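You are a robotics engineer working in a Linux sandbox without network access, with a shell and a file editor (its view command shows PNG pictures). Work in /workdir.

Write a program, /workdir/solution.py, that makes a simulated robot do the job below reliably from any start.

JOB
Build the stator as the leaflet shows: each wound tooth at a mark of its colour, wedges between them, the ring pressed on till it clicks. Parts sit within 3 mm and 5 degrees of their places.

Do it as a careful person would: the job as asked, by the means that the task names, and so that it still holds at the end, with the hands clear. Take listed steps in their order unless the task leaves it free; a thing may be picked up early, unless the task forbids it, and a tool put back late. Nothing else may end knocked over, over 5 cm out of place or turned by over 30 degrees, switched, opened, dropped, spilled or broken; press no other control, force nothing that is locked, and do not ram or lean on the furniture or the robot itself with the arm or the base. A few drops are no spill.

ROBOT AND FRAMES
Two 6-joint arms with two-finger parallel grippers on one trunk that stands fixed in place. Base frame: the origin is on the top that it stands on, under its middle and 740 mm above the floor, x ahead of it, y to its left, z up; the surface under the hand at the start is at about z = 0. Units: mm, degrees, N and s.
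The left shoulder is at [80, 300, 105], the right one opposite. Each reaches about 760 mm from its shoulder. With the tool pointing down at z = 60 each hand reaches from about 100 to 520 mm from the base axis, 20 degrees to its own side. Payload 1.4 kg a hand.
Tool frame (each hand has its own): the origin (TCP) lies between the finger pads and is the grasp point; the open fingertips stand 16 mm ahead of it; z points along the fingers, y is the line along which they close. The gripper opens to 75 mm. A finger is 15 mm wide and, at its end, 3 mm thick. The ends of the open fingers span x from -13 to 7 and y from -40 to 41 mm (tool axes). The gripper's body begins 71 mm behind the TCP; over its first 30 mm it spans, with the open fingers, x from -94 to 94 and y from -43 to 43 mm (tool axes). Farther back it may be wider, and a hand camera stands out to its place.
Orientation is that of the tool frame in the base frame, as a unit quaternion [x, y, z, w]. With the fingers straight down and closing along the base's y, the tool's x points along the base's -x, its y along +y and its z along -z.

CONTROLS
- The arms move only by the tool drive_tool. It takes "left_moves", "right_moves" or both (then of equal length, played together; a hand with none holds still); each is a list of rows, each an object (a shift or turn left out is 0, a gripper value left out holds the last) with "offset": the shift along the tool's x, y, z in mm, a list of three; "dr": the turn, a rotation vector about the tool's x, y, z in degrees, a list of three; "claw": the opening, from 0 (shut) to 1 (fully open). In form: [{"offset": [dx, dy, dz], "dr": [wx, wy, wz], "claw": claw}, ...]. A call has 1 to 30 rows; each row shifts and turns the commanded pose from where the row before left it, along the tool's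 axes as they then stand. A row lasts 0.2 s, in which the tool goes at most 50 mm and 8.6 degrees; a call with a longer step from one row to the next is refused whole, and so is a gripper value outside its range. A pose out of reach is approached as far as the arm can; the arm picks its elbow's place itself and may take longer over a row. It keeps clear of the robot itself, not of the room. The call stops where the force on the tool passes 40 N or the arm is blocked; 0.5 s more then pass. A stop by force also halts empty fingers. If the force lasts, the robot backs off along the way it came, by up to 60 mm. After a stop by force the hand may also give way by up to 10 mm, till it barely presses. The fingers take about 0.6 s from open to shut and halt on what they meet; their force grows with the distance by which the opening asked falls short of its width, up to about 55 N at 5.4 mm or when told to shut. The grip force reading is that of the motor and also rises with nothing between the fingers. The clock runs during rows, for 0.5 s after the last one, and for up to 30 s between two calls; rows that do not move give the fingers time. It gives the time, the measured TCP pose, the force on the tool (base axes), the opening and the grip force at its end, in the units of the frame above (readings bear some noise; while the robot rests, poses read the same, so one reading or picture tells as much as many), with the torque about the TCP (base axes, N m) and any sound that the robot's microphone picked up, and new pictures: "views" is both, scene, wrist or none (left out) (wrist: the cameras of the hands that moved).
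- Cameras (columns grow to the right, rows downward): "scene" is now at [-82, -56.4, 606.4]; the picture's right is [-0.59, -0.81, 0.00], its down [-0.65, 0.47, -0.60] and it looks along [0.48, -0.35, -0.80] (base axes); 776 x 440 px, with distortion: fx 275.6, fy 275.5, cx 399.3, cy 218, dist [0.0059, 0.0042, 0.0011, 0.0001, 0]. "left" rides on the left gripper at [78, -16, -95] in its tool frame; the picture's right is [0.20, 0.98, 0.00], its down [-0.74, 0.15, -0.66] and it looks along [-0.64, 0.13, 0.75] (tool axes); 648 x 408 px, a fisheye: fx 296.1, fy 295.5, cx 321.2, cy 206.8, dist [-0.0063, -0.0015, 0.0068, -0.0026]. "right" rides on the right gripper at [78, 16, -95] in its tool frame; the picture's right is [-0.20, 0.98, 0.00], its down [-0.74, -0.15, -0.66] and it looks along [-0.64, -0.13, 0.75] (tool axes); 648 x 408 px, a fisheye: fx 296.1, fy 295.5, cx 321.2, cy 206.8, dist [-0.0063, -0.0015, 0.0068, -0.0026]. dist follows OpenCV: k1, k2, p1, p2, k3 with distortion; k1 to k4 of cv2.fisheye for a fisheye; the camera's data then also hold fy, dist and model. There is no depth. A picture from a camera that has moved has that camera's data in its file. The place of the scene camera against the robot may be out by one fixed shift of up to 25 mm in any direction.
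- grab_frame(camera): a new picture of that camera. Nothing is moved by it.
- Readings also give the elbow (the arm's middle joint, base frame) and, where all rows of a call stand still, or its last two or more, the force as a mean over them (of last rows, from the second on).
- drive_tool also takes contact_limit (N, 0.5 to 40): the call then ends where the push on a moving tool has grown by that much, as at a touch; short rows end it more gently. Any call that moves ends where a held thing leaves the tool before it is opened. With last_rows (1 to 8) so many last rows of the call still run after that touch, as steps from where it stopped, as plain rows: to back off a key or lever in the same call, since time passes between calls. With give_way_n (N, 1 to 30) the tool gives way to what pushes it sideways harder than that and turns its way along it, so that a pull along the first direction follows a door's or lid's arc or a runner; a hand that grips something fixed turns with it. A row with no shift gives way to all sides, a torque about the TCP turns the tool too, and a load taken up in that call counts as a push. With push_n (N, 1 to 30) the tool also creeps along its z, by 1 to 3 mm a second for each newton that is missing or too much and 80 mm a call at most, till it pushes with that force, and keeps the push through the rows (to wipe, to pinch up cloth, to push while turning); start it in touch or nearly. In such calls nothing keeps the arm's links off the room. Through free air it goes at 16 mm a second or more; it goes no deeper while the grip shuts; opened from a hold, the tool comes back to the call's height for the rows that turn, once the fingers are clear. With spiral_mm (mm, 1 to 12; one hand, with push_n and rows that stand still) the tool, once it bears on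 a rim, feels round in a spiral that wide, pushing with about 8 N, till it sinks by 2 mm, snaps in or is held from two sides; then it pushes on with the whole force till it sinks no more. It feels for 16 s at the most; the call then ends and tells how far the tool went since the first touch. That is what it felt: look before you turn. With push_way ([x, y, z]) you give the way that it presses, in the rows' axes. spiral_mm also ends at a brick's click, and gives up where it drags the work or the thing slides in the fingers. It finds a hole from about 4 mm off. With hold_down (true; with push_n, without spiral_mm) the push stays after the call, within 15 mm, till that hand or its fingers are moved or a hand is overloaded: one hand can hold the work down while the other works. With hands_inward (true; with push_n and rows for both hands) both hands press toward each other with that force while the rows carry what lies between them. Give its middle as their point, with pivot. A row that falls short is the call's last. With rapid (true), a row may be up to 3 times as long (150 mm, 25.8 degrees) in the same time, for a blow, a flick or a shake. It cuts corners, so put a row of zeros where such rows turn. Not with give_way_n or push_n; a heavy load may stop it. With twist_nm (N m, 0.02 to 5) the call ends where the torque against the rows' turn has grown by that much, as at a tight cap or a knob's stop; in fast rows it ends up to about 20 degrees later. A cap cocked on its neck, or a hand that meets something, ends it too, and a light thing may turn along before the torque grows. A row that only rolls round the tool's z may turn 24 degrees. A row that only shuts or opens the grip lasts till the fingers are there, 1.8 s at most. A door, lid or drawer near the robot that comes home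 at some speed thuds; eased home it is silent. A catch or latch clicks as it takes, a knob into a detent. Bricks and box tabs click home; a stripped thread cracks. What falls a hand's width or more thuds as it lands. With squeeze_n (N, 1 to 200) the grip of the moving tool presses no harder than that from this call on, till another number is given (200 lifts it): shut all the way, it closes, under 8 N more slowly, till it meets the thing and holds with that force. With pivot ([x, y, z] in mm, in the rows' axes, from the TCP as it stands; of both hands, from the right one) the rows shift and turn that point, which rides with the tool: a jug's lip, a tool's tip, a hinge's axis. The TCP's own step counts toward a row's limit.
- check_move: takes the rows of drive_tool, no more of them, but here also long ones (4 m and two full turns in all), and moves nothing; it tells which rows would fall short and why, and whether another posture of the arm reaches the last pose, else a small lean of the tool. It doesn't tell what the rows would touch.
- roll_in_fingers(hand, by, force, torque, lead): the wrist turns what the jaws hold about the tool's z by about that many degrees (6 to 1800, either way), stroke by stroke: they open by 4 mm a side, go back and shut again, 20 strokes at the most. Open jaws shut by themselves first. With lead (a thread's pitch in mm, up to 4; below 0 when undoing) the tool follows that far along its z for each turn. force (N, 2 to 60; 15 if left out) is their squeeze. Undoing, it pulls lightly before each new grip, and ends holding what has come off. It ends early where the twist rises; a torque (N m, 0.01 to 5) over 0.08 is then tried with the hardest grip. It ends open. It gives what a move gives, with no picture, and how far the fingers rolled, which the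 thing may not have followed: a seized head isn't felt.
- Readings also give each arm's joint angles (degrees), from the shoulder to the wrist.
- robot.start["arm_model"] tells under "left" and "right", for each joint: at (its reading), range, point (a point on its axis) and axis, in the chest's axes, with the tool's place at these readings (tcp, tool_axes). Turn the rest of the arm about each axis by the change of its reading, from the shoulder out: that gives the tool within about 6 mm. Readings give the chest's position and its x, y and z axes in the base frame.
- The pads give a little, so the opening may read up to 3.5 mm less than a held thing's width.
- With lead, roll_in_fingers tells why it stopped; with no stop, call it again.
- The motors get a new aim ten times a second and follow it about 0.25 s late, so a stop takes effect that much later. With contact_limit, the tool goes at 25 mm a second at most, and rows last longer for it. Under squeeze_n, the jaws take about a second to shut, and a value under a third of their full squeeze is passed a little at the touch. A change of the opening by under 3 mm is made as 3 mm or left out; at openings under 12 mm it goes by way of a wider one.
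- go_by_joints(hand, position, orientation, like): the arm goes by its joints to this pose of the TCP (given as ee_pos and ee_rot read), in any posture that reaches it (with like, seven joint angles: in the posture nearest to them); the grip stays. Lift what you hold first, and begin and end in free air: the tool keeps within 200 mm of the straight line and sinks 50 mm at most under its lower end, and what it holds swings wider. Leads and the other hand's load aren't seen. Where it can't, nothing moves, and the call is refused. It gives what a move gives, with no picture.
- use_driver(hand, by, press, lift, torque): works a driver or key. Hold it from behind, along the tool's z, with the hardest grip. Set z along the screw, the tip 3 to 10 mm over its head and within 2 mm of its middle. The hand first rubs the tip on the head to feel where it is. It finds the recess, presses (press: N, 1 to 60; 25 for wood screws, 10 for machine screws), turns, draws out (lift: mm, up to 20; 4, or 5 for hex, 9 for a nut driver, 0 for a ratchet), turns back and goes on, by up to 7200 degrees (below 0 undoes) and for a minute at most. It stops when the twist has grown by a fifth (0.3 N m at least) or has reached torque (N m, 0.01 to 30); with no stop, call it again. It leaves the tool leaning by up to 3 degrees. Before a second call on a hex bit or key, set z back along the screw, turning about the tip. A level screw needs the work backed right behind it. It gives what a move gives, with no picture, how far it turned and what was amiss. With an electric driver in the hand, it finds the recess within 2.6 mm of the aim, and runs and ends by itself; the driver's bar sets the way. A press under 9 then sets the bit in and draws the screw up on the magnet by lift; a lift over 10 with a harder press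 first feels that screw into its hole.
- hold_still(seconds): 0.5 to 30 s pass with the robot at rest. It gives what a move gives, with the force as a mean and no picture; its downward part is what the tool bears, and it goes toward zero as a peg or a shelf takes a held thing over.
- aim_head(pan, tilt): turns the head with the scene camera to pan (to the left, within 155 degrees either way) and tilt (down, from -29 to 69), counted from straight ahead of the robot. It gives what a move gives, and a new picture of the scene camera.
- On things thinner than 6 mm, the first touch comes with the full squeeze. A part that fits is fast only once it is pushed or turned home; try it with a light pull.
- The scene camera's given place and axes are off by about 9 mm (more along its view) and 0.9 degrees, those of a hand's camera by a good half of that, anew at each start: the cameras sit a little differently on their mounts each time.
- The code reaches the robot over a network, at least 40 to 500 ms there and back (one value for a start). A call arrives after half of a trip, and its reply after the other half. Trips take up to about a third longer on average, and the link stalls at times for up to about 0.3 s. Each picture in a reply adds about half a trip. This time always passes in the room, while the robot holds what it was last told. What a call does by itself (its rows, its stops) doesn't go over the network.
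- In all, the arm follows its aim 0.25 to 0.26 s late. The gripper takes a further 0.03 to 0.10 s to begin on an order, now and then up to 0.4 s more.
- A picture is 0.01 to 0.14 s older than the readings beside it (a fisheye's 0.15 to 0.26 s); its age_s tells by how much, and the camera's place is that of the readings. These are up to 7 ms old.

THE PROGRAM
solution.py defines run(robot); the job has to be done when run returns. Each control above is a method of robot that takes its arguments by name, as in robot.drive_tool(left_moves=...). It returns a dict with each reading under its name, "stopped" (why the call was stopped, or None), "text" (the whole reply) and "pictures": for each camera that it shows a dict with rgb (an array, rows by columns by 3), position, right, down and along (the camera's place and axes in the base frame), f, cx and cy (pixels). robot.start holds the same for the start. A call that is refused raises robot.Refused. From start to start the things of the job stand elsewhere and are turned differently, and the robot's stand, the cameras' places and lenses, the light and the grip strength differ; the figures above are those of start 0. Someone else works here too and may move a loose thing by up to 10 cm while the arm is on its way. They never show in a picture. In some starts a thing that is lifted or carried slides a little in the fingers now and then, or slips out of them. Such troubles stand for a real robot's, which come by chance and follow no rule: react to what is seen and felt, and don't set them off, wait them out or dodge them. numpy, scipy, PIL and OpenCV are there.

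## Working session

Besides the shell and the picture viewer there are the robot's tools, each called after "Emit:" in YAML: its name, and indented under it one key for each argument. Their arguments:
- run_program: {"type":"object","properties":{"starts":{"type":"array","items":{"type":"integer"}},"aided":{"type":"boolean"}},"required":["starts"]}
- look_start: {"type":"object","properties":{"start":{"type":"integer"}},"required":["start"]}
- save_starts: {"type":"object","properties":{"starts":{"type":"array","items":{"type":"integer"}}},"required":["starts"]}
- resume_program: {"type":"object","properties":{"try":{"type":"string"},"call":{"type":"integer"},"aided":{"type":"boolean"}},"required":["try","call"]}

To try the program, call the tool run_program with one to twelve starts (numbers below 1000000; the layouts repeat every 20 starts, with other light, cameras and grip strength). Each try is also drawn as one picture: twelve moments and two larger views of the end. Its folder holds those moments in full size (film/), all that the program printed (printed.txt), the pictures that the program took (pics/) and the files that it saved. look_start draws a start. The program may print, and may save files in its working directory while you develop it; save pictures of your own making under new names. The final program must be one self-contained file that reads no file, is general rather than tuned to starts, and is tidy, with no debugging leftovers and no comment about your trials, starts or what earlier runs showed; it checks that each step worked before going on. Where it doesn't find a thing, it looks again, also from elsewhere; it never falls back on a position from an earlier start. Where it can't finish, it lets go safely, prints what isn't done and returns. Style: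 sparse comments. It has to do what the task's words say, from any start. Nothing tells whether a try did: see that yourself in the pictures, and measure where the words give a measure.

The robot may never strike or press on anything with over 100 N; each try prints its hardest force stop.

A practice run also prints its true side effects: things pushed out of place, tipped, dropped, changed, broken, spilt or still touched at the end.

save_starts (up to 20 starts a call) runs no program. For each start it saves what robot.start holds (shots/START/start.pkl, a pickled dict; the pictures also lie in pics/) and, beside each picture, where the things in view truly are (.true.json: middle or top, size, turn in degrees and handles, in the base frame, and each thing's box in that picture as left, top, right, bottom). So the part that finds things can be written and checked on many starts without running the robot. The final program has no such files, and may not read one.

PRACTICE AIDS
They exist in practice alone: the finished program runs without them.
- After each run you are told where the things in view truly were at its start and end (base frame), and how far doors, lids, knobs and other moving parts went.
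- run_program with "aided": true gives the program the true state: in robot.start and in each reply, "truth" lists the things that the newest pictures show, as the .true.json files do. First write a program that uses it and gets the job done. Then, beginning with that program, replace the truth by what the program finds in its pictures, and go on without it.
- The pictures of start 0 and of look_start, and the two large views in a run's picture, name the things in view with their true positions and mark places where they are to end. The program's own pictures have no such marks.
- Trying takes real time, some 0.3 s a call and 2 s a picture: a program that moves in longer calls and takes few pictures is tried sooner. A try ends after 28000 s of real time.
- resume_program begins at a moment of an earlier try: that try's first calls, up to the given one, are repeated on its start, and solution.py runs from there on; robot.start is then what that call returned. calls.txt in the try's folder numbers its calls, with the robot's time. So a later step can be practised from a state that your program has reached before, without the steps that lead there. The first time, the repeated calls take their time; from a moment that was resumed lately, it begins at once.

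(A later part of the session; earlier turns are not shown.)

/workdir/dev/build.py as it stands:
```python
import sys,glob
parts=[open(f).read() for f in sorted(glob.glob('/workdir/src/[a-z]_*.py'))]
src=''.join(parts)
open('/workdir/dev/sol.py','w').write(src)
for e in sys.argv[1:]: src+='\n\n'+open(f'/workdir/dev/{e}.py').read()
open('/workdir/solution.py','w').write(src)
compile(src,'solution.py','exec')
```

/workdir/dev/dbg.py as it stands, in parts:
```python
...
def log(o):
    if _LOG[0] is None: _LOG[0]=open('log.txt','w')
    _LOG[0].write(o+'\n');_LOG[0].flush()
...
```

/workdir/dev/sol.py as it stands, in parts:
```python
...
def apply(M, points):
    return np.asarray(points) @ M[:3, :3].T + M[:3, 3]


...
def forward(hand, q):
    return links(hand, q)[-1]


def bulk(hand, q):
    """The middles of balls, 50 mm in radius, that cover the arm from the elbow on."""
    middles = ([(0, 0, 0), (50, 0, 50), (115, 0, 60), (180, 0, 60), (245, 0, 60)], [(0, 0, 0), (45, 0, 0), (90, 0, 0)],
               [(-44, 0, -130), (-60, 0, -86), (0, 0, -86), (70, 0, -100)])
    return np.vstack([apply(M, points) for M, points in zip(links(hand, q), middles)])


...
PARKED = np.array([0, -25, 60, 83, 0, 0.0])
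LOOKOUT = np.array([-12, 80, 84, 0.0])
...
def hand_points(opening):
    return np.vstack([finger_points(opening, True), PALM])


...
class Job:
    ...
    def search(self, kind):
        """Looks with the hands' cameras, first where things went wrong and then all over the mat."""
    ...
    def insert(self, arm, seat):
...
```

```bash
cd /workdir; cat src/b_shapes.py; cat dev/dbg.py; cat dev/res.py; cat dev/ed.py
```

```text
# ---------------------------------------------------------------- shapes

NONE, RED, YELLOW, BLUE, CREAM, WOOD, COPPER, STEEL, MAT, DARK, HAND = range(11)
COLOURS = (RED, YELLOW, BLUE)


class Shape:
    """Convex solids, each of one material. The outlines of the key materials are sought in pictures."""

    def __init__(self, solids, keys=()):
        self.keys, self.first, planes, points, tangents = keys, [], [], [], []
        for corners, _ in solids:
            hull = ConvexHull(corners)
            self.first.append(len(planes))
            planes += list(np.unique(hull.equations.round(4), axis=0))
            for i, neighbours in enumerate(hull.neighbors):
                for k, j in enumerate(neighbours):
                    if j > i and hull.equations[i, :3] @ hull.equations[j, :3] < 0.9995:
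                        a, b = corners[np.delete(hull.simplices[i], k)]
                        n = int(np.linalg.norm(b - a) / 2 + 0.6)
                        points += [a + (b - a) * (t + 0.5) / n for t in range(n)]
                        tangents += [unit(b - a)] * n
        self.planes, self.points, self.tangents = np.float32(planes), np.array(points), np.array(tangents)
        self.materials = np.array([material for _, material in solids])
        self.corners = np.vstack([corners for corners, _ in solids])
        self.middle = (self.corners.min(0) + self.corners.max(0)) / 2
        self.radius = np.linalg.norm(self.corners - self.middle, axis=1).max()

    def distance(self, points, most):
        """Roughly how far the nearest of the points lies outside."""
        points = points[np.linalg.norm(points - self.middle, axis=1) < self.radius + most]
        if not len(points):
            return most
        return np.maximum.reduceat(points @ self.planes[:, :3].T + self.planes[:, 3], self.first, 1).min()


def cast(rays, bodies):
    """Depth and material of what each ray from the origin meets first."""
    depth, material = np.full(len(rays), np.inf), np.full(len(rays), NONE)
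    for shape, M in bodies:
        c = apply(M, shape.middle)
        near = np.flatnonzero(c @ c - np.maximum(rays @ c, 0) ** 2 < shape.radius ** 2)
        batch = 100000 // len(shape.planes)
        for i in (near[k:k + batch] for k in range(0, len(near), batch)):
            slope = np.float32(rays[i] @ M[:3, :3]) @ shape.planes[:, :3].T
            slope[slope == 0] = 1e-9
            t = -(shape.planes[:, :3] @ np.float32(inv(M)[:3, 3]) + shape.planes[:, 3]) / slope
            enter = np.maximum.reduceat(np.where(slope < 0, t, 0), shape.first, 1)
            enter[enter >= np.minimum.reduceat(np.where(slope > 0, t, np.inf), shape.first, 1)] = np.inf
            nearer = enter.min(1) < depth[i]
            depth[i[nearer]], material[i[nearer]] = enter.min(1)[nearer], shape.materials[enter.argmin(1)[nearer]]
    return depth, material


def room(points, obstacles, most=15):
    return min([most] + [shape.distance(apply(inv(M), points), most) for shape, M in obstacles])


def box(*spans):
    return np.array(list(itertools.product(*spans)), float)


def taper(xs, halves, zs):
    return np.vstack([box([x], (-w, w), zs) for x, w in zip(xs, halves)])


def rounded(x, half, zs, ry, rz):
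    arc = np.linspace(0, np.pi / 2, 4)
    return np.array([[x, side * (half + ry * (np.cos(t) - 1)), z + up * rz * (np.sin(t) - 1)]
                     for side in (-1, 1) for z, up in zip(zs, (-1, 1)) for t in arc])


def arc(radius, angles, zs):
    return np.array([[radius * np.cos(a), radius * np.sin(a), z] for a in np.radians(angles) for z in zs])


def tooth_solids(colour):
    """Origin in the middle of the foot, the dovetail toward +x. Only its top bears a coloured cap."""
    def flange(xs, half):
        return np.vstack([rounded(x, half, (0, 68), 3.8, 3.8) for x in xs])
    winding = np.vstack([rounded(-12.6, 12.7, (0.6, 67.4), 5.7, 9), rounded(7.5, 17.6, (0.6, 67.4), 10.6, 9)])
    steel = (13.4, 54.6)
    return [(flange((-14.5, -12.6), 13.35), colour), (flange((7.5, 9.5), 18.2), colour),
            (box((-12.6, 7.5), (-7, 7), (60, 68)), colour), (winding, COPPER),
            (taper((-18.3, -14.5), (13.9, 8.1), steel), STEEL), (box((9.5, 10.9), (-6.8, 6.8), steel), STEEL),
            (taper((10.9, 19.5), (3.8, 7), steel), STEEL)]


def housing_solids():
    """Origin on the table, a red slot toward +x."""
    solids = [(arc(102.4, range(0, 360, 5), (0, 8.8)), STEEL)]
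    for k in range(9):
        wall = np.vstack([arc(85.4, range(-20, 21, 5), (8.8, RIM)), box([69.4], (-25.3, 25.3), (8.8, RIM))])
        for corners, material in ((wall, STEEL), (box((79, 85), (-7, 7), (RIM - 0.1, RIM + 0.1)), COLOURS[k % 3]),
                                  (box((88.1, 100.3), (-9, 9), (8.7, 8.9)), COLOURS[k % 3])):
            solids.append((apply(turn('z', 40 * k), corners), material))
    return solids


def fingers_shape(opening, material=HAND):
    """The roots stay of the material HAND, whose edges are never sought."""
    levels = [((-8.5, 3.6), (-0.07, 2.8), 16), ((-31.8, 3.5), (0.7, 7.7), -10.8),
              ((-63.1, 3.7), (3.07, 21.7), -45), ((-63.1, 3.7), (3.07, 21.7), -55)]
    solids = []
    for side in (-1, 1):
        cuts = [box(xs, [side * (opening / 2 + y) for y in ys], [z]) for xs, ys, z in levels]
        solids += [(np.vstack(pair), each) for *pair, each in zip(cuts, cuts[1:], (material, material, HAND))]
    return Shape(solids, (material,))


RIM, RACK_TOP = 62.4, 27.7
SLOTS = [turn('z', 40 * k) @ shift(58.2, 0, 8) for k in range(9)]
HOUSING = Shape(housing_solids(), COLOURS)
WOUND = Shape(housing_solids() + [(apply(slot, corners), material) for slot, colour in zip(SLOTS, COLOURS * 3)
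                                  for corners, material in tooth_solids(colour)], COLOURS)  # with all its teeth
# Origin in the middle of the foot, the thick edge toward +x.
WEDGE = Shape([(np.vstack([taper((-12.3, 12.3), (2.2, 5.1), (4.1, 73.9)),
                           taper((-10.4, 10.5), (1.5, 3.9), (0, 78))]), CREAM)], (CREAM,))
# Origin in the middle of the lower edge; it leans back toward +x.
LEAFLET = Shape([(apply(turn('y', 30), box((-5, 10), (-235, 235), (0, 300))), NONE)])
RACK = Shape([(box((-78, 78), (-58, 58), (0, RACK_TOP)), WOOD)], (WOOD,))
POCKETS = [shift(52 * i, 40 * j, 6) for i in (-1, 0, 1) for j in (-1, 0, 1)]
RING = Shape([(np.vstack([arc(r, (a, a + 9), zs) for r in radii]), DARK)
              for radii, zs in (((73.3, 89.4), (7.5, 15)), ((86, 89.4), (0, 7.5))) for a in range(0, 360, 9)], (DARK,))


class Kind:
    """A sort of part.

    grips: frame (y along the closing line, z toward the part's top), width, cost, whether it can seat the part
    rests: the ways it can rest on the table; twins: the turns that leave its outline the same
    capped: whether its top differs from its foot
    nose: the point that enters its seat first; mouth: the height at which it does
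    swing: how far the fingers may lean along their pads and still seat it
    droop: how much lower than reckoned it may hang; crisp: the least score of a sound fit in the fingers
    least: the least worth of a finding, where other things have its colour
    """

    def __init__(self, name, shape, grips, rests, twins=(), span=360, sight=0, nose=(0, 0, 0), mouth=RIM, swing=35,
                 droop=4, crisp=0.93, least=0.0, capped=False):
        self.name, self.shape, self.grips, self.rests, self.twins = name, shape, grips, rests, [np.eye(4), *twins]
        self.span, self.sight, self.nose, self.mouth, self.swing = span, sight, np.array(nose, float), mouth, swing
        self.droop, self.crisp, self.crown = droop, crisp, np.array([3, 0, shape.corners[:, 2].max()])
        self.least, self.capped, self.equals = least, capped, self.twins[:1] if capped else self.twins

    def upright(self, M, cosine=0.9):
        return max((M @ twin)[2, 2] for twin in self.equals) > cosine

    def standable(self, hold):
        """Whether a hand that holds it so can stand it on its foot."""
        return self.upright(DOWN @ hold, 0.4)


class Part:
    def __init__(self, kind, pose, pocket=None):
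        self.kind, self.pose, self.pocket = kind, pose, pocket
        self.trust = 0  # the evidence that its cap is at the end where its pose has it

    @property
    def middle(self):
        return apply(self.pose, self.kind.shape.middle)

    @property
    def heights(self):
        """Those of what it rests on and of its top."""
        z = apply(self.pose, self.kind.shape.corners)[:, 2]
        return max(0, z.min()), z.max()

    @property
    def flat(self):
        return self.kind is WEDGES and abs(self.pose[2, 1]) > 0.9

    def overlaps(self, other):
        """Whether two findings are likely of one part."""
        return np.linalg.norm(self.middle - other.middle) < (40 if self.kind is other.kind else 26)


def lying(shape, angle):
    M = turn('y', 90) @ turn('z', -angle) @ shift(*-shape.middle)
    return shift(z=-apply(M, shape.corners)[:, 2].min()) @ M


def tooth_kind(name, colour):
    shape = Shape(tooth_solids(colour), (colour,))
    grips = [(shift(0.6, 0, 41) @ turn('z', 90), 38, 0, True), (shift(2, 0, 44), 35, 6, False)]
    grips += [(turn('z', 90 + angle) @ shift(0, 1.8, 41), 42, 10, False) for angle in (-42, 42)]
    rests = [np.eye(4)] + [lying(shape, angle) for angle in (99, 180, 42, 0)]
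    return Kind(name, shape, grips, rests, [shift(z=68) @ turn('x', 180)], sight=50, nose=(15, 0, 13.4), capped=True)


TEETH = [tooth_kind('red tooth', RED), tooth_kind('yellow tooth', YELLOW), tooth_kind('blue tooth', BLUE)]
WEDGES = Kind('wedge', WEDGE, [(shift(0, 0, 60) @ turn('z', 90), 24.6, 0, True), (shift(0, 0, 60), 8, 3, True)],
              [lying(WEDGE, 97), np.eye(4), lying(WEDGE, 0)], [shift(z=78) @ turn('x', 180)],
              sight=6, mouth=76, swing=70, droop=8, least=0.52)
RINGS = Kind('ring', RING, [(shift(81.3, 0, 12) @ turn('z', 90), 16, 0, True)], [np.eye(4)],
             [turn('z', angle) for angle in range(40, 360, 40)], span=1, swing=15, droop=28, crisp=0.4)
import pickle as _pk, time as _tm, traceback as _tb
np.set_printoptions(precision=1,suppress=True,linewidth=200)
_LOG=[None]
def log(o):
    if _LOG[0] is None: _LOG[0]=open('log.txt','w')
    _LOG[0].write(o+'\n');_LOG[0].flush()
class Tap:
    def __init__(s,robot):
        s._r=robot;s.start=robot.start;s.n=0;s.truth=robot.start.get('truth');s.Refused=robot.Refused;s.t=0
    def __getattr__(s,name):
        f=getattr(s._r,name)
        def g(**k):
            s.n+=1;r=f(**k);s.t=r.get('time_s',s.t)
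            if r.get('pictures') and 'truth' in r: s.truth=r['truth']
            extra=[l for l in r['text'].split('\n') if not l.startswith(('left_','right_','time_s','chest','head pan','left joints','right joints','truth','stops so far')) and l.strip()]
            if extra and name in('drive_tool','hold_still'): log('   #%d %s'%(s.n,' | '.join(extra)[:300]))
            return r
        return g
_K=[0]
def keep(name,view,**data):
    lens={k:v for k,v in view.lens.items()};lens['rgb']=cv2.imencode('.png',lens['rgb'])[1]
    _pk.dump(dict(lens=lens,camera=view.camera,truth=ROB[0].truth,**data),open('v%03d_%s.pkl'%(_K[0],name),'wb'))
def paint(view,bodies,others=(),sc=2):
    im=cv2.resize((255*(view.rgb/255.)**.75).astype(np.uint8),None,fx=sc,fy=sc,interpolation=cv2.INTER_CUBIC)
    for k,(sh,M) in enumerate(bodies):
        P,uv,n,w=view.edges(sh,M,list(others)+[b for j,b in enumerate(bodies) if j!=k],2)
        if not len(P): continue
        u=view.pixels(apply(M,P));e=((u-uv)*n).sum(1)
        for a,ww,ee in zip(u,w,e): cv2.circle(im,tuple(np.round((a+.5)*sc-.5).astype(int)),1,(0,255,255) if ww>.3 and abs(ee)<1 else (255,0,255),-1)
    return im
def snap(name,view,bodies,others=()):
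    _K[0]+=1;cv2.imwrite('s%03d_%s.jpg'%(_K[0],name),paint(view,bodies,others)[:,:,::-1],[1,85])
def near(robot,M,word=''):
    L=[t for t in robot.truth or [] if word in t['name']]
    if not L: return None
    t=min(L,key=lambda t:np.linalg.norm(np.array(t['centre'][:2])-M[:2,3]));return t
def truer(rb,t):
    te=np.array([x['centre'][:2] for x in rb.truth if 'tooth' in x['name'] and abs(x['centre'][2]-42)<2])
    return np.linalg.norm(te.mean(0)-t['centre'][:2])-57.4 if len(te)==9 and 'wedge' in t['name'] else np.nan
ROB=[None];T0=_tm.time()
def f1(v): return '['+' '.join('%.1f'%x for x in np.ravel(v))+']'
def judge(job):
    T=ROB[0].truth or []
    te=[t for t in T if 'tooth' in t['name'] and np.linalg.norm(np.array(t['centre'][:2])-job.housing[:2,3])<80]
    if len(te)<9: return 'teeth in %d'%len(te)
    P=np.array([t['centre'] for t in te]);c=P[:,:2].mean(0);an=np.arctan2(*(P[:,:2]-c).T[::-1]);y0=np.degrees(np.angle(np.exp(9j*an).mean()))/9
    o=''
    for word,off,r0,z0 in(('tooth',0,58.8,42),('wedge',20,57.4,47)):
        E=[]
        for t in T:
            if word not in t['name']: continue
            d=np.array(t['centre'][:2])-c;a=bearing(d);n=round((a-y0-off)/40)*40+y0+off
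            e=apply(turn('z',-n),[*d,t['centre'][2]])-[r0,0,z0];E.append([*e,(t['yaw']-n+180)%360-180,t['tilt'] if np.isscalar(t['tilt']) else 0])
        E=np.array(E);o+=' %s min %s max %s'%(word,f1(E.min(0)),f1(E.max(0)))
    return o
def note(tag,*a):
    rb=ROB[0];o=''
    if rb is None: return
    if tag=='inspect':
        view,part,worth,M=a;o='%.2f'%worth
        if M is not None:
            o+=' %s yaw %.0f tilt %.0f up %s moved %.0f'%(f1(Part(part.kind,M).middle),bearing(M[:,0]),tilt(M),f1(M[2,:2]),np.linalg.norm(Part(part.kind,M).middle-part.middle));t=near(rb,M,part.kind.name.split()[0])
            if t and 30<tilt(M)<150: o+=' TRUE %s %s'%(f1(t['centre']),t['tilt'])
            snap(tag,view,[(part.kind.shape,M)])
        else: snap(tag,view,[])
        if worth<.3 or 30<tilt(part.pose)<150: keep(tag,view,pose=part.pose,kind=part.kind.name,tool=view.camera)
    elif tag=='cap':
        view,part,M,ev,job=a;t=near(rb,M,part.kind.name.split()[0]);face=M[:3,2]@unit(view.camera[:3,3]-apply(M,(0,0,34)))
        o='%.0f trust %.0f facing %.2f tilt %.0f -> %.0f TRUE %s'%(ev,part.trust,face,tilt(M),tilt(M) if ev>=0 else 180-tilt(M),t and t['tilt'])
        if tilt(M)>30 or ev<80: snap(tag,view,[(part.kind.shape,M@part.kind.twins[int(ev<0)])]);keep(tag,view,pose=M,kind=part.kind.name)
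    elif tag=='closer':
        view,part,fit,share=a;o='%.2f %.2f %s'%(share,fit.score,f1(np.r_[fit.pose[:3,3]-part.pose[:3,3],twist(fit.pose,part.pose)]));snap(tag,view,[(part.kind.shape,fit.pose)]);keep(tag,view,pose=part.pose,kind=part.kind.name,housing=part.pose)
    elif tag=='rack':
        view,part,fit,fits,shape,job=a;o='%.2f %s both %s votes %.2f'%(fit.score,f1(to_vector(job.rack)[[0,1,5]]),' '.join('%.2f/%d'%(f.score,f.count) for f in fits),job.votes);snap(tag,view,[(shape,job.rack)])
    elif tag=='plan':
        part,pick,goal,job=a;o='%s %s %s w%.0f cost %.1f roll %.0f tilt %.0f -> %s'%(part.kind.name,f1(part.middle[:2]),pick.arm.hand,pick.width,pick.cost,pick.arm.solve(pick.tool)[5],tilt(pick.tool@DOWN),'seat %.0f'%bearing(goal.pose[:,0]) if isinstance(goal,Seat) else 'table')
    elif tag=='grip':
        arm,pick=a;o='w %.1f off %s'%(arm.width,f1(to_vector(inv(pick.tool)@arm.pose)[:3]))
    elif tag=='held':
        view,arm,held,job=a;d=to_vector(inv(arm.pose@arm.hold)@held.pose);job._h='%.2f dhold %s'%(held.score,f1(d))
        if held.score<.5 or np.abs(d).max()>6:
            snap(tag,view,[(arm.held.kind.shape,held.pose)]);keep(tag,view,held=held.pose,housing=job.housing,tool=arm.pose,hold=arm.hold,width=arm.width,kind=arm.held.kind.name,filled=[[s.filled for s in st] for st in job.steps]);o=job._h
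        else: return
    elif tag=='sight':
        view,arm,housing,job=a;o='%s H %.2f dH %s'%(job._h,housing.score,f1(to_vector(inv(job.housing)@housing.pose)[:3]));snap(tag,view,[(arm.held.kind.shape,arm.pose@arm.hold),(HOUSING,housing.pose)],job.stator(housing.pose))
    elif tag=='down':
        E,=a;arm,seat=E.arm,E.seat;e=inv(E.housing@seat.pose)@arm.pose@arm.hold;d=seat.kind.mouth-apply(seat.pose@e,seat.kind.nose)[2]
        o='depth %.1f of %.1f nose %s rot %s F %s'%(d,seat.kind.mouth-E.deepest(),f1((apply(e,seat.kind.nose)-seat.kind.nose)[:2]),f1(to_vector(e)[3:]),f1(arm.reply[arm.hand+'_ft_force']))
        if getattr(E,'_o',0)==o: return
        E._o=o
    elif tag=='confirm':
        views,fits,b,seat,job=a;view=views[0];I=np.eye(4);e=inv(seat.pose)@b.pose
        o='%s%.0f %.2f %s at %s'%(seat.kind.name[0],bearing(seat.pose[:,0]),view.hs,' '.join('%.0f'%(100*f.score) for f in fits),f1(np.r_[moved(e,seat.kind.shape.middle),to_vector(e)[3:]] if len(views)>1 else to_vector(e)))
        if len(views)==1: snap(tag,view,[(seat.kind.shape,b.pose),(HOUSING,I)],job.stator(I,seat));keep(tag,view,housing=I,seat=seat.pose,filled=[[s.filled for s in st] for st in job.steps]);save(job)
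        else: tag='multi'
        t=near(rb,job.housing@seat.pose,seat.kind.name.split()[0])
        if t and np.linalg.norm(np.array(t['centre'][:2])-(job.housing@seat.pose)[:2,3])<22: o+=' TRUE r %.1f'%truer(rb,t)+' z %s dyaw %.0f tilt %s'%(t['centre'][2],(t['yaw']-bearing((job.housing@seat.pose)[:,0])+180)%360-180,t['tilt'])
    elif tag=='glance':
        view,fit=a;view.hs=fit.score;return
    elif tag=='lifted':
        E,=a;v=E.arm.look();snap(tag,v,[]);o='w %.1f F %s'%(E.arm.width,f1(E.arm.reply[E.arm.hand+'_ft_force']))
    elif tag=='review':
        L,job=a;save(job);o=' '.join('%.0f:%s'%(k,None if e is None else f1(to_vector(e))) for k,e in L)+' |'+judge(job)
    elif tag=='ring':
        view,H,ring,seat,job=a;o='%.2f %.2f at %s dH %s'%(H.score,ring.score,f1(to_vector(inv(H.pose@seat.pose)@ring.pose)),f1(to_vector(inv(job.housing)@H.pose)[:3]));snap(tag,view,[(RING,ring.pose),(HOUSING,H.pose)],job.stator(H.pose,seat));keep(tag,view,housing=H.pose,ring=ring.pose)
    elif tag in('survey','search'):
        job,view=a;o=' '.join('%s%s%s'%(p.kind.name[:3],f1(p.middle[:2]),'' if tilt(p.pose)<30 else 'L') for p in job.loose if p.pocket is None)+' rack %s'%(job.rack is not None and f1(job.rack[:2,3]))+(' state '+f1(job.frame.state) if tag=='survey' else '')
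        snap(tag,view,job.bodies());keep(tag,view,housing=job.housing,filled=[[s.filled for s in st] for st in job.steps],pockets=job.pockets);save(job)
    elif tag=='trouble':
        t,job=a;o=str(t)+' @'+' '.join(f1(x.pose[:3,3]) for x in job.arms if not x.parked)
        for x in job.arms:
            if not x.parked: v=x.look();snap(tag,v,[]);keep(tag,v,housing=job.housing,tool=x.pose,width=x.width,filled=[[s.filled for s in st] for st in job.steps])
    elif tag=='stiff':
        arms,r=a
        for x in arms:
            J=np.array([to_vector(shift(*-x.pose[:3,3])@x.pose_at(x.q+d/100)@inv(x.pose)@shift(*x.pose[:3,3])) for d in np.eye(6)])*100
            tau=-(np.degrees(J[:,:3])@np.array(r[x.hand+'_ft_force'])/1000+J[:,3:]@np.array(r[x.hand+'_ft_torque']))
            o+='\n      lag %s tau %s'%(f1(x.lag),np.array2string(tau,precision=2))
    elif tag=='end':
        job,=a
        if job.frame: rb.grab_frame(camera='scene');o='filled %s clicked %s t %.0f '%([sum(s.filled for s in st) for st in job.steps],job.clicked,rb.t)+judge(job)
    else: o=' '.join(f1(x) if isinstance(x,(np.ndarray,list)) and len(x) and not isinstance(x[0],str) else '%.2f'%x if isinstance(x,float) else str(x) for x in a)
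    log('#%d s%d %.0fs %s %s'%(rb.n,_K[0],_tm.time()-T0,tag,o))
def save(job):
    K=TEETH+[WEDGES,RINGS]
    _pk.dump(dict(state=job.frame.state,cov=job.frame.covariance,rack=job.rack,free=np.packbits(job.free),mat=np.packbits(job.mat),heading=job.heading,leaflet=job.leaflet,votes=job.votes,pockets=job.pockets,
      loose=[(K.index(p.kind),p.pose,p.pocket) for p in job.loose],filled=[[s.filled for s in st] for st in job.steps],mishaps=job.mishaps,
      arms=[(a.mount,a.aloft,a.parked,a.lag) for a in job.arms]),open('state_%d.pkl'%ROB[0].n,'wb'))
def restore(robot,path):
    K=TEETH+[WEDGES,RINGS];d=_pk.load(open(path,'rb'))
    st=dict(robot.start);pics={}
    for h in('left','right'): pics[h]=robot.grab_frame(camera=h)['pictures'][h]
    st['pictures']=pics;robot.start=st
    job=Job(robot);job.frame=Frame(job.arms,np.eye(4));job.frame.state,job.frame.covariance=d['state'],d['cov']
    for k,(a,v) in enumerate(zip(job.arms,d['arms'])): a.mount,a.aloft,a.parked,a.lag=v;a.aloft=a.aloft is True or a.parked;a.offsets=d['state'][6*k:6*k+6]
    job.votes=d.get('votes',0);job.rack,job.pockets=d['rack'],d['pockets'];job.prepared=True;job.leaflet=job.arms[0].leaflet=job.arms[1].leaflet=d.get('leaflet')
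    job.free=d['free'] if d['free'].ndim==2 else np.unpackbits(d['free'])[:GROUND[...,0].size].reshape(GROUND.shape[:2])>0
    job.mat=np.unpackbits(d['mat'])[:GROUND[...,0].size].reshape(GROUND.shape[:2])>0 if 'mat' in d else job.free;job.heading=d.get('heading',None if job.rack is None else job.rack[:3,0])
    job.loose=[Part(K[k],M,p) for k,M,p in d['loose']]
    for st,f in zip(job.steps,d['filled']):
        for s,x in zip(st,f): s.filled=x
    job.mishaps=d.get('mishaps',[])
    for p in job.loose:
        if p.pocket is not None: p.pocket=next(q for q in job.pockets if np.allclose(q,p.pocket))
    return job
_run=run
def run(robot):
    ROB[0]=Tap(robot)
    try: _run(ROB[0])
    except Exception: log(_tb.format_exc());print('crash')
def run(robot):
    ROB[0]=Tap(robot);job=restore(ROB[0],open('/workdir/dev/RES').read().strip())
    job.prepare=lambda:None
    global Job
    Job=lambda robot:job
    try: _run(ROB[0])
    except Exception: log(_tb.format_exc());print('crash')
def sub(f,a,b,n=1):
    p='/workdir/src/'+f;s=open(p).read();assert s.count(a)>=1,(f,a[:70]);open(p,'w').write(s.replace(a,b) if n==0 else s.replace(a,b,n))
def dsub(a,b):
    p='/workdir/dev/dbg.py';s=open(p).read();assert a in s,a[:70];open(p,'w').write(s.replace(a,b))
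g='g_job.py'
A,B,C,D,E,F,G=['/workdir/src/'+n+'.py' for n in('a_geom','b_shapes','c_vision','d_arm','e_find','f_plan','g_job')]
def S(f,a,b):
    s=open(f).read();assert s.count(a)==1,(f,a,s.count(a));open(f,'w').write(s.replace(a,b))
def between(f,a,b,new):
    s=open(f).read();i=s.index(a);j=s.index(b,i);open(f,'w').write(s[:i]+new+s[j:])
```

```bash
cd /workdir; export OMP_NUM_THREADS=1; python dev/build.py dbg; cd dev; python t_wall.py; cp /tmp/a.png /tmp/walls.png
```

```text
{0: 5, 1: 5, 2: 6, 3: 5, 4: 5, 5: 8, 6: 5, 7: 3, 8: 4, 9: 11, 10: 6, 11: 3, 12: 7, 13: 3, 14: 4, 15: 4, 16: 5, 17: 6, 18: 5, 19: 2}
0 [483. -43.   2.] mat beyond leaflet 304.0
1 [482. 276.  -1.] mat beyond leaflet 308.0
2 [573. 406.   1.] mat beyond leaflet 200.0
3 [508. -52.  -9.] mat beyond leaflet 380.0
4 [470. 110.  -0.] mat beyond leaflet 304.0
5 [372. 116.  39.] mat beyond leaflet 283.0
6 [520. 124.   3.] mat beyond leaflet 258.0
7 [494. 306.   4.] mat beyond leaflet 313.0
8 [514. 434.  -6.] mat beyond leaflet 339.0
9 [543. 281.   8.] mat beyond leaflet 300.0
10 [560. 278.   8.] mat beyond leaflet 275.0
11 [538. 126.  16.] mat beyond leaflet 376.0
12 [648. 246.  96.] mat beyond leaflet 641.0
13 [548. 191.  13.] mat beyond leaflet 321.0
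14 [492.  41.  35.] mat beyond leaflet 206.0
15 [456. 426.   0.] mat beyond leaflet 324.0
16 [572.  71.  -6.] mat beyond leaflet 271.0
17 [496. 120.  -4.] mat beyond leaflet 300.0
18 [459. 108.  48.] mat beyond leaflet 229.0
19 [542. 156.  -1.] mat beyond leaflet 261.0
```

View /tmp/walls.png

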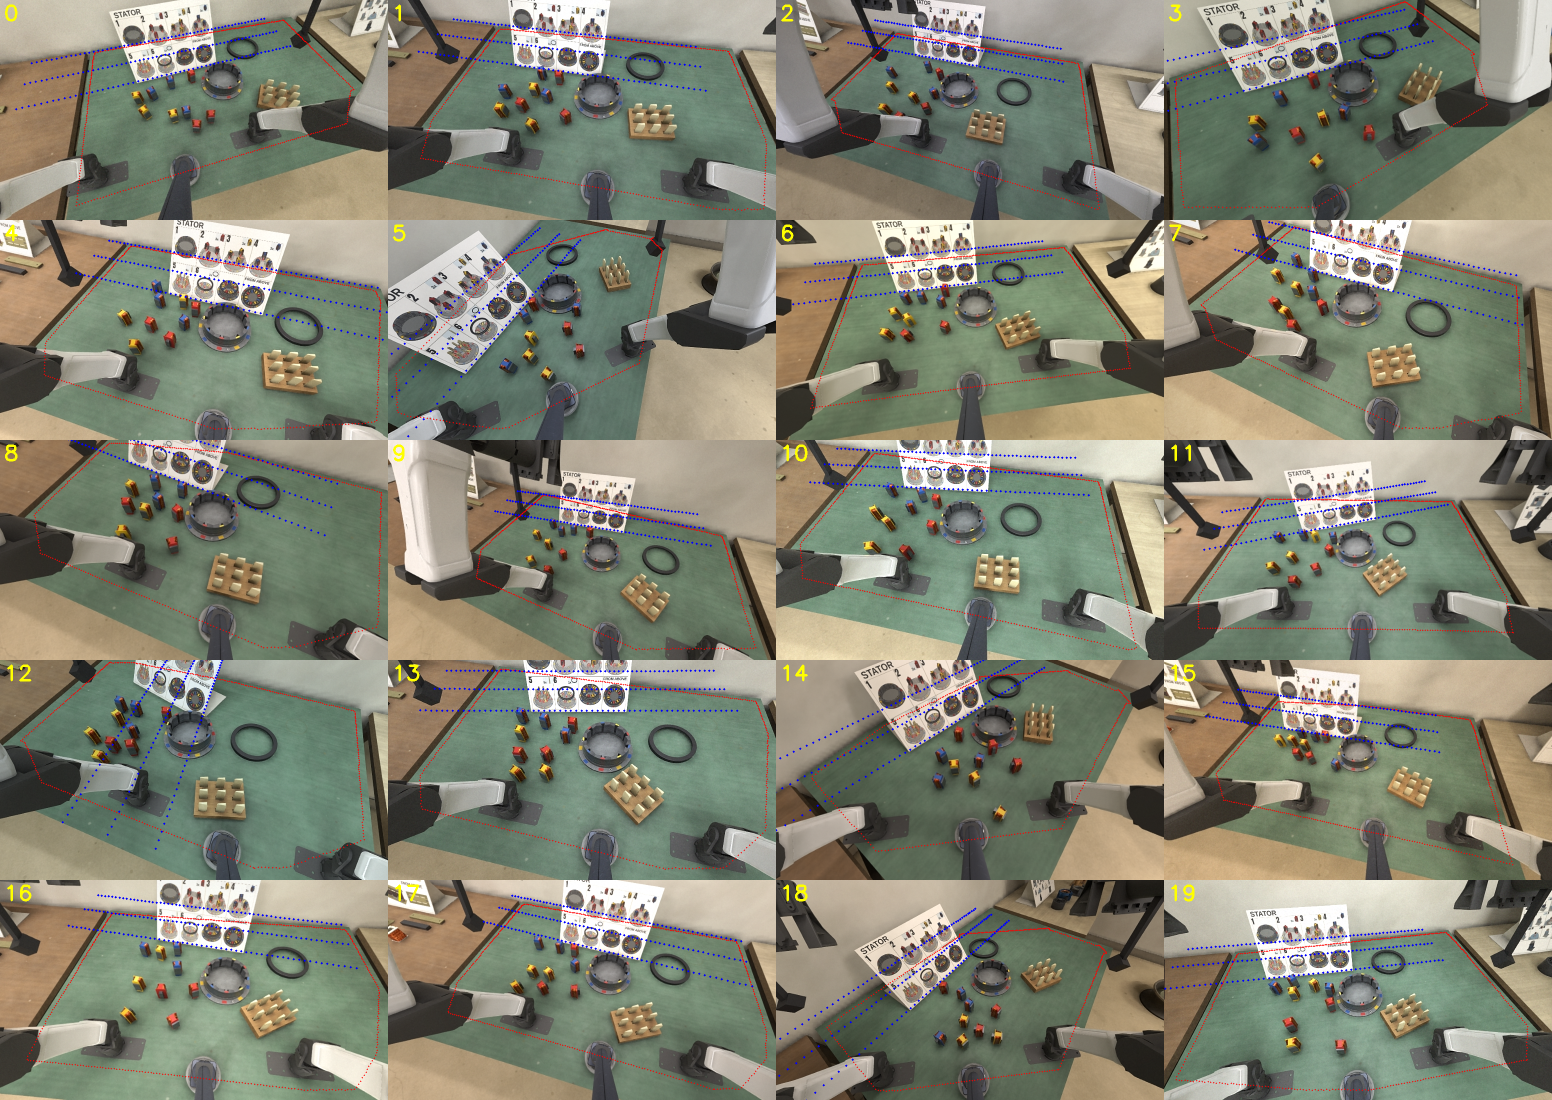

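```bash
cd /workdir/dev; export OMP_NUM_THREADS=1; cat > /tmp/t1.py <<'E'
import sys;sys.path.insert(0,'/workdir/dev')
from sol import *
np.set_printoptions(precision=0,suppress=True,linewidth=200)
n=np.array([.707,.707,0])
def ext(q):
    b=bulk('left',q);M=forward('left',q);p=apply(M,hand_points(75))
    return 'tcp',M[:3,3],'balls+50 %.0f'%((b@n).max()+50),'hand %.0f'%(p@n).max()
print('parked',*ext(PARKED))
for y in(0,20,45,70,90):
  for r in(-90,0,90): print('back',y,r,*ext(np.r_[y,PARKED[1:5],r]))
for y in(-55,-18,18,55):
  for r in(-90,90): print('look',y,r,*ext(np.r_[y,LOOKOUT,r]))
E
python /tmp/t1.py; grep -n "force passed\|stopped\|trouble" ../runs/062_start358/log.txt | cut -c1-220 | sed -n 1,40p
```

```text
parked tcp [251. 300. 428.] balls+50 406 hand 431
back 0 -90 tcp [272. 344. 467.] balls+50 473 hand 472
back 0 0 tcp [251. 300. 428.] balls+50 406 hand 431
back 0 90 tcp [272. 256. 467.] balls+50 412 hand 410
back 20 -90 tcp [244. 414. 467.] balls+50 465 hand 497
back 20 0 tcp [240. 365. 428.] balls+50 435 hand 461
back 20 90 tcp [274. 331. 467.] balls+50 435 hand 462
back 45 -90 tcp [179. 481. 467.] balls+50 441 hand 500
back 45 0 tcp [195. 435. 428.] balls+50 448 hand 464
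back 45 90 tcp [241. 419. 467.] balls+50 441 hand 500
back 70 -90 tcp [ 91. 514. 467.] balls+50 435 hand 462
back 70 0 tcp [125. 480. 428.] balls+50 435 hand 461
back 70 90 tcp [174. 484. 467.] balls+50 465 hand 497
back 90 -90 tcp [ 16. 512. 467.] balls+50 412 hand 410
back 90 0 tcp [ 60. 491. 428.] balls+50 406 hand 431
back 90 90 tcp [104. 512. 467.] balls+50 473 hand 472
look -55 -90 tcp [258.  94. 298.] balls+50 376 hand 356
look -55 90 tcp [186.  43. 298.] balls+50 311 hand 269
look -18 -90 tcp [342. 255. 298.] balls+50 513 hand 508
look -18 90 tcp [315. 171. 298.] balls+50 433 hand 429
look 18 -90 tcp [315. 429. 298.] balls+50 566 hand 573
look 18 90 tcp [342. 345. 298.] balls+50 558 hand 544
look 55 -90 tcp [186. 557. 298.] balls+50 584 hand 569
look 55 90 tcp [258. 506. 298.] balls+50 584 hand 583
11:   #37 stopped in row 1 (right hand): the held thing left the tool; the commanded pose is now the measured one
12:#38 s3 121s trouble the red tooth has slipped out @[239.3 -115.7 151.0]
42:   #73 stopped in row 5 (right hand): the held thing left the tool; the commanded pose is now the measured one
43:#74 s11 315s trouble the red tooth has slipped out @[381.6 95.7 151.6]
61:   #92 heard: thud | stopped in row 22 (left hand): the held thing left the tool; the commanded pose is now the measured one
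62:#93 s19 453s trouble the red tooth has slipped out @[252.9 461.1 292.5]
65:   #96 stopped in row 12 (left hand): the force on the tool passed its limit at 52 N (the readings are from after the stop); the commanded pose is now the measured one
66:   #97 stopped in row 4 (left hand): the force on the tool passed its limit at 48 N (the readings are from after the stop); the commanded pose is now the measured one
67:#98 s21 486s trouble the way is blocked @[312.4 508.7 275.2]
112:   #160 stopped in row 12 (left hand): the force on the tool passed its limit at 95 N (the readings are from after the stop); the commanded pose is now the measured one
113:   #161 stopped in row 4 (left hand): the force on the tool passed its limit at 52 N (the readings are from after the stop); the commanded pose is now the measured one
114:#162 s33 695s trouble the way is blocked @[306.2 513.7 276.0]
117:   #166 the left forearm leant on something, up to 56 N | stopped in row 20 (left hand): the arm was blocked; the commanded pose is now the measured one
118:   #167 the left forearm leant on something, up to 36 N | hardest press of base, trunk or arm so far: 34 N | stopped in row 4 (left hand): the arm was blocked (forearm on something outside); the commanded pose is now
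119:#168 s35 724s trouble the way is blocked @[273.6 584.9 244.8]
122:   #171 hardest press of base, trunk or arm so far: 34 N | stopped in row 14 (left hand): the force on the tool passed its limit at 58 N (the readings are from after the stop); the commanded pose is now the measured 
123:   #172 hardest press of base, trunk or arm so far: 34 N | stopped in row 3 (left hand): the force on the tool passed its limit at 48 N (the readings are from after the stop); the commanded pose is now the measured o
124:   #173 hardest press of base, trunk or arm so far: 34 N | stopped in row 4 (left hand): the force on the tool passed its limit at 40 N (the readings are from after the stop); the commanded pose is now the measured o
125:   #174 hardest press of base, trunk or arm so far: 34 N | stopped in row 3 (left hand): the force on the tool passed its limit at 46 N (the readings are from after the stop); the commanded pose is now the measured o
126:   #175 hardest press of base, trunk or arm so far: 34 N | stopped in row 3 (left hand): the force on the tool passed its limit at 45 N (the readings are from after the stop); the commanded pose is now the measured o
127:   #176 hardest press of base, trunk or arm so far: 34 N | stopped in row 3 (left hand): the force on the tool passed its limit at 49 N (the readings are from after the stop); the commanded pose is now the measured o
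128:   #177 the left forearm leant on something, up to 45 N | hardest press of base, trunk or arm so far: 45 N | stopped in row 7 (left hand): the arm was blocked (forearm on something outside); the commanded pose is now
129:   #178 the left forearm leant on something, up to 45 N | hardest press of base, trunk or arm so far: 45 N | stopped in row 5 (left hand): the arm was blocked (forearm on something outside); the commanded pose is now
130:   #179 the left forearm leant on something, up to 41 N | hardest press of base, trunk or arm so far: 45 N | stopped in row 7 (left hand): the arm was blocked (forearm on something outside); the commanded pose is now
131:   #180 the left forearm leant on something, up to 45 N | hardest press of base, trunk or arm so far: 45 N | stopped in row 4 (left hand): the arm was blocked (forearm on something outside); the commanded pose is now
132:   #181 the left forearm leant on something, up to 45 N | hardest press of base, trunk or arm so far: 45 N | stopped in row 3 (left hand): the arm was blocked (forearm on something outside); the commanded pose is now
133:   #182 the left forearm leant on something, up to 42 N | hardest press of base, trunk or arm so far: 45 N | stopped in row 3 (left hand): the arm was blocked (forearm on something outside); the commanded pose is now
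175:   #223 hardest press of base, trunk or arm so far: 45 N | stopped in row 13 (left hand): the force on the tool passed its limit at 49 N (the readings are from after the stop); the commanded pose is now the measured 
176:   #224 hardest press of base, trunk or arm so far: 45 N | stopped in row 3 (left hand): the force on the tool passed its limit at 57 N (the readings are from after the stop); the commanded pose is now the measured o
177:#225 s53 837s trouble the way is blocked @[301.6 517.1 274.9]
180:   #228 hardest press of base, trunk or arm so far: 45 N | stopped in row 12 (left hand): the force on the tool passed its limit at 81 N (the readings are from after the stop); the commanded pose is now the measured 
183:   #231 the left forearm leant on something, up to 41 N | hardest press of base, trunk or arm so far: 45 N | stopped in row 2 (left hand): the arm was blocked (forearm on something outside); the commanded pose is now
184:   #232 the left forearm leant on something, up to 47 N | hardest press of base, trunk or arm so far: 47 N | stopped in row 3 (left hand): the arm was blocked (forearm on something outside); the commanded pose is now
185:   #233 the left forearm leant on something, up to 47 N | hardest press of base, trunk or arm so far: 47 N | stopped in row 2 (left hand): the arm was blocked (forearm on something outside); the commanded pose is now
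186:   #234 the left forearm leant on something, up to 45 N | hardest press of base, trunk or arm so far: 47 N | stopped in row 2 (left hand): the arm was blocked (forearm on something outside); the commanded pose is now
187:   #235 the left forearm leant on something, up to 39 N | hardest press of base, trunk or arm so far: 47 N | stopped in row 14 (left hand): the arm was blocked (forearm on something outside); the commanded pose is no
188:   #236 the left forearm leant on something, up to 42 N | hardest press of base, trunk or arm so far: 47 N | stopped in row 5 (left hand): the arm was blocked; the commanded pose is now the measured one
189:   #237 the left forearm leant on something, up to 47 N | hardest press of base, trunk or arm so far: 47 N | stopped in row 3 (left hand): the arm was blocked (forearm on something outside); the commanded pose is now
190:   #238 the left forearm leant on something, up to 47 N | hardest press of base, trunk or arm so far: 47 N | stopped in row 3 (left hand): the arm was blocked (forearm on something outside); the commanded pose is now
191:   #239 the left forearm leant on something, up to 46 N | hardest press of base, trunk or arm so far: 47 N | stopped in row 3 (left hand): the arm was blocked (forearm on something outside); the commanded pose is now
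```

```bash
cd /workdir/runs; python - <<'E'
import glob,re
for f in sorted(glob.glob('05[5-9]_start*/log.txt')+glob.glob('062_start*/log.txt')):
    n=int(re.search(r'start(\d+)',f)[1]);held=False;a=b=0;sl=[]
    for l in open(f):
        w=l.split()
        if len(w)<4 or not l.startswith('#'): continue
        if w[3]=='grip': held=True
        if w[3] in('sight','trouble','stand','plan'): held=False
        if w[3]=='detour':
            a+=held;b+=not held
        if w[3]=='trouble' and 'slipped' in l: sl.append(re.search(r'@\[(.*?)\]',l)[1].split()[2])
    if a or b or sl: print(f[:12],n%20,'held',a,'free',b,'slip z',sl)
E
```

```text
055_start240 0 held 0 free 0 slip z ['161.2', '108.0', '119.2']
055_start242 2 held 0 free 0 slip z ['144.2', '127.6']
055_start249 9 held 0 free 0 slip z ['153.0', '139.0', '124.7']
056_start229 9 held 0 free 0 slip z ['145.6']
056_start232 12 held 8 free 24 slip z ['118.4', '142.2']
056_start270 10 held 0 free 0 slip z ['147.1']
056_start271 11 held 0 free 0 slip z ['149.1']
056_start272 12 held 0 free 0 slip z ['176.6']
056_start273 13 held 0 free 0 slip z ['79.4']
057_start297 17 held 0 free 2 slip z []
058_start301 1 held 0 free 0 slip z ['123.6', '156.2']
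058_start304 4 held 0 free 2 slip z ['141.6', '136.7']
058_start305 5 held 0 free 0 slip z ['145.7', '147.1', '72.3']
059_start325 5 held 0 free 0 slip z ['137.6']
059_start332 12 held 8 free 28 slip z []
059_start335 15 held 0 free 0 slip z ['147.0']
059_start337 17 held 0 free 0 slip z ['117.6']
062_start342 2 held 0 free 0 slip z ['150.9']
062_start344 4 held 0 free 2 slip z []
062_start358 18 held 1 free 1 slip z ['151.0', '151.6', '292.5']
```

```bash
cd /workdir/dev; export OMP_NUM_THREADS=1; time python t_wall2.py | cut -c1-330
```

```text
0 761@1/1206 L400 | 759@0/1203 L397[8, 47, -3][475, -62, 4] | 757@1/1221 L416[11, 1, 0][471, -65, 5] | 751@2/856 L407[7, 30, -2][470, -66, 6] | 762@0/1203 L406
1 758@-1/1176 L384 | 758@-1/1227 L379 | 759@0/1248 L378 | 759@0/1251 L375 | 756@0/1242 L372
2 766@1/1233 L414 | 765@0/1227 L426 | 762@0/1230 L426 | 765@0/1221 L426 | 765@0/1227 L426 | 765@1/1230 L417
3 747@1/1197 L388 | 750@0/1194 L383 | 741@0/990 L376 | 757@-1/1122 L389 | 751@1/1203 L385
4 774@-1/1266 L426 | 762@0/1251 L423 | 753@0/1239 L423 | 763@1/1248 L420 | 752@-1/1239 L420
5 608@44/435 L424 | 608@44/471 L424 | 604@45/507 L419 | 606@44/475 L421 | 590@46/450 L418 | 595@47/354 L422 | 585@47/492 L417
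6 768@0/1254 L423 | 759@1/1239 L417 | 758@-1/1230 L426 | 768@0/1248 L423 | 761@1/1239 L420
7 771@1/1233 L379 | 767@-1/1230 L390 | 768@0/1221 L385
8 778@1/1119 L415 | 762@0/1170 L416 | 774@0/1248 L410 | 770@-2/694 L419
9 752@1/1233 L416 | 750@0/1233 L420 | 745@-1/1218 L420 | 756@1/1236 L416 | 750@0/1242 L421 | 755@1/1236 L416 | 758@1/1242 L419[8, 0, 0][526, 286, 9]
10 753@0/1224 L420 | 776@1/1227 L420[8, -3, 1][554, 281, 7] | 771@-1/1251 L419 | 765@0/1245 L423 | 761@-1/1242 L422 | 768@0/1248 L420
11 767@-1/1176 L404 | 787@-1/1272 L404 | 773@-1/1248 L407[9, -3, 1][529, 127, 15]
12 781@-1/1227 L348 | 766@-2/1237 L345[160, -185, 113][549, 470, -17] | 777@0/1233 L341 | 767@-2/1237 L348[162, -188, 114][552, 476, -18] | 777@-1/1233 L349 | 774@0/1218 L339 | 772@-1/735 L351[161, -190, 113][549, 476, -17]
13 766@-2/1171 L420 | 767@1/1218 L420 | 780@1/1257 L421
14 611@43/388 L421 | 614@43/382 L419 | 624@42/382 L419 | 606@45/380 L427
15 762@1/738 L360 | 753@0/738 L381 | 763@1/744 L366 | 762@0/738 L381
16 769@1/1245 L419 | 771@0/1245 L423 | 765@0/1239 L419 | 771@0/1242 L423 | 771@-1/1242 L426
17 765@3/1241 L414 | 756@0/1224 L414 | 750@-1/1227 L421 | 753@-1/1245 L424[8, 0, 0][485, 124, -3] | 774@0/1236 L420 | 762@-2/1201 L424[9, 0, 0][488, 121, -4]
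18 606@44/598 L425 | 601@44/437 L423 | 606@43/567 L427 | 608@44/429 L425 | 592@46/530 L421
19 766@1/1236 L417[9, -6, 2][531, 163, -2] | 771@0/1245 L423
real	0m19.765s
user	0m18.053s
sys	0m0.539s
```

```bash
cd /workdir/runs; grep -c "stopped in row" 05[2-9]_start*/log.txt 062_start*/log.txt | grep -v ":0" | tr '\n' ' '; echo; grep -h "stopped in row\|out of reach" 05[2-9]_start*/log.txt 062_start3[0-46-9]*/log.txt 062_start35[0-7]/log.txt | grep -v "left the tool\| check " | sed 's/[0-9]\+/N/g' | cut -c1-200 | sort | uniq -c | sort -rn | head -20; grep -l "way is blocked\|cannot withdraw" 05[2-9]_start*/log.txt 062_start*/log.txt
```

```text
053_start204/log.txt:1 053_start213/log.txt:2 053_start216/log.txt:1 054_start228/log.txt:1 054_start229/log.txt:1 054_start232/log.txt:3 054_start239/log.txt:1 055_start240/log.txt:3 055_start242/log.txt:2 055_start247/log.txt:1 055_start249/log.txt:3 056_start229/log.txt:2 056_start232/log.txt:2 056_start264/log.txt:2 056_start266/log.txt:1 056_start269/log.txt:1 056_start270/log.txt:1 056_start271/log.txt:1 056_start272/log.txt:1 056_start273/log.txt:1 056_start276/log.txt:2 057_start281/log.txt:3 057_start286/log.txt:1 057_start288/log.txt:1 057_start292/log.txt:1 057_start297/log.txt:2 058_start301/log.txt:3 058_start304/log.txt:3 058_start305/log.txt:4 058_start314/log.txt:3 059_start325/log.txt:1 059_start326/log.txt:1 059_start328/log.txt:1 059_start332/log.txt:1 059_start335/log.txt:2 059_start337/log.txt:1 062_start342/log.txt:1 062_start343/log.txt:1 062_start349/log.txt:2 062_start350/log.txt:1 062_start357/log.txt:1 062_start358/log.txt:192 
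     52    #N right hand out of reach, approached as far as the arm can: row N (row N: joint N at its end (N is at the shoulder); short by N.N mm and N.N degrees)
     16    #N left hand out of reach, approached as far as the arm can: row N (row N: the arm would meet the robot's body; short by N.N mm and N.N degrees)
     12    #N left hand out of reach, approached as far as the arm can: row N (row N: joint N at its end (N is at the shoulder); short by N.N mm and N.N degrees)
      9 #N sN Ns trouble the wedge is out of reach @[N.N N.N N.N]
      9 #N sN Ns trouble the wedge is out of reach @[N.N -N.N N.N]
      7    #N stopped in row N (right hand): the force on the tool passed its limit at N N (the readings are from after the stop); the commanded pose is now the measured one
      6    #N the left tool went since the first touch: [N.N, -N.N, -N.N] | stopped in row N (left hand): it sank and bears again, or is held from two sides; the commanded pose is now the measured one
      5    #N the left tool went since the first touch: [-N.N, N.N, -N.N] | stopped in row N (left hand): it sank and bears again, or is held from two sides; the commanded pose is now the measured one
      5    #N right hand out of reach, approached as far as the arm can: row N (row N: the arm can't take that pose from this posture; short by N.N mm and N.N degrees)
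      3    #N the left tool went since the first touch: [-N.N, -N.N, -N.N] | stopped in row N (left hand): it sank and bears again, or is held from two sides; the commanded pose is now the measured one
      2 #N sN Ns trouble the red tooth is out of reach @[N.N -N.N N.N]
      2 #N sN Ns trouble the blue tooth is out of reach @
      2    #N stopped in row N (left hand): the force on the tool passed its limit at N N (the readings are from after the stop); the commanded pose is now the measured one
      2    #N left hand out of reach, approached as far as the arm can: row N (row N: the arm can't take that pose from this posture; short by N.N mm and N.N degrees)
      1 #N sN Ns trouble the wedge is out of reach @
      1 #N sN Ns trouble the red tooth is out of reach @[N.N N.N N.N]
      1 #N sN Ns trouble the red tooth is out of reach @
      1    #N the right tool went since the first touch: [N.N, -N.N, -N.N] | stopped in row N (right hand): it sank and bears again, or is held from two sides; the commanded pose is now the measured one
      1    #N the right tool went since the first touch: [-N.N, -N.N, -N.N] | stopped in row N (right hand): it sank and bears again, or is held from two sides; the commanded pose is now the measured one
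      1    #N the left tool went since the first touch: [N.N, N.N, -N.N] | stopped in row N (left hand): it sank and bears again, or is held from two sides; the commanded pose is now the measured one
062_start358/log.txt
```

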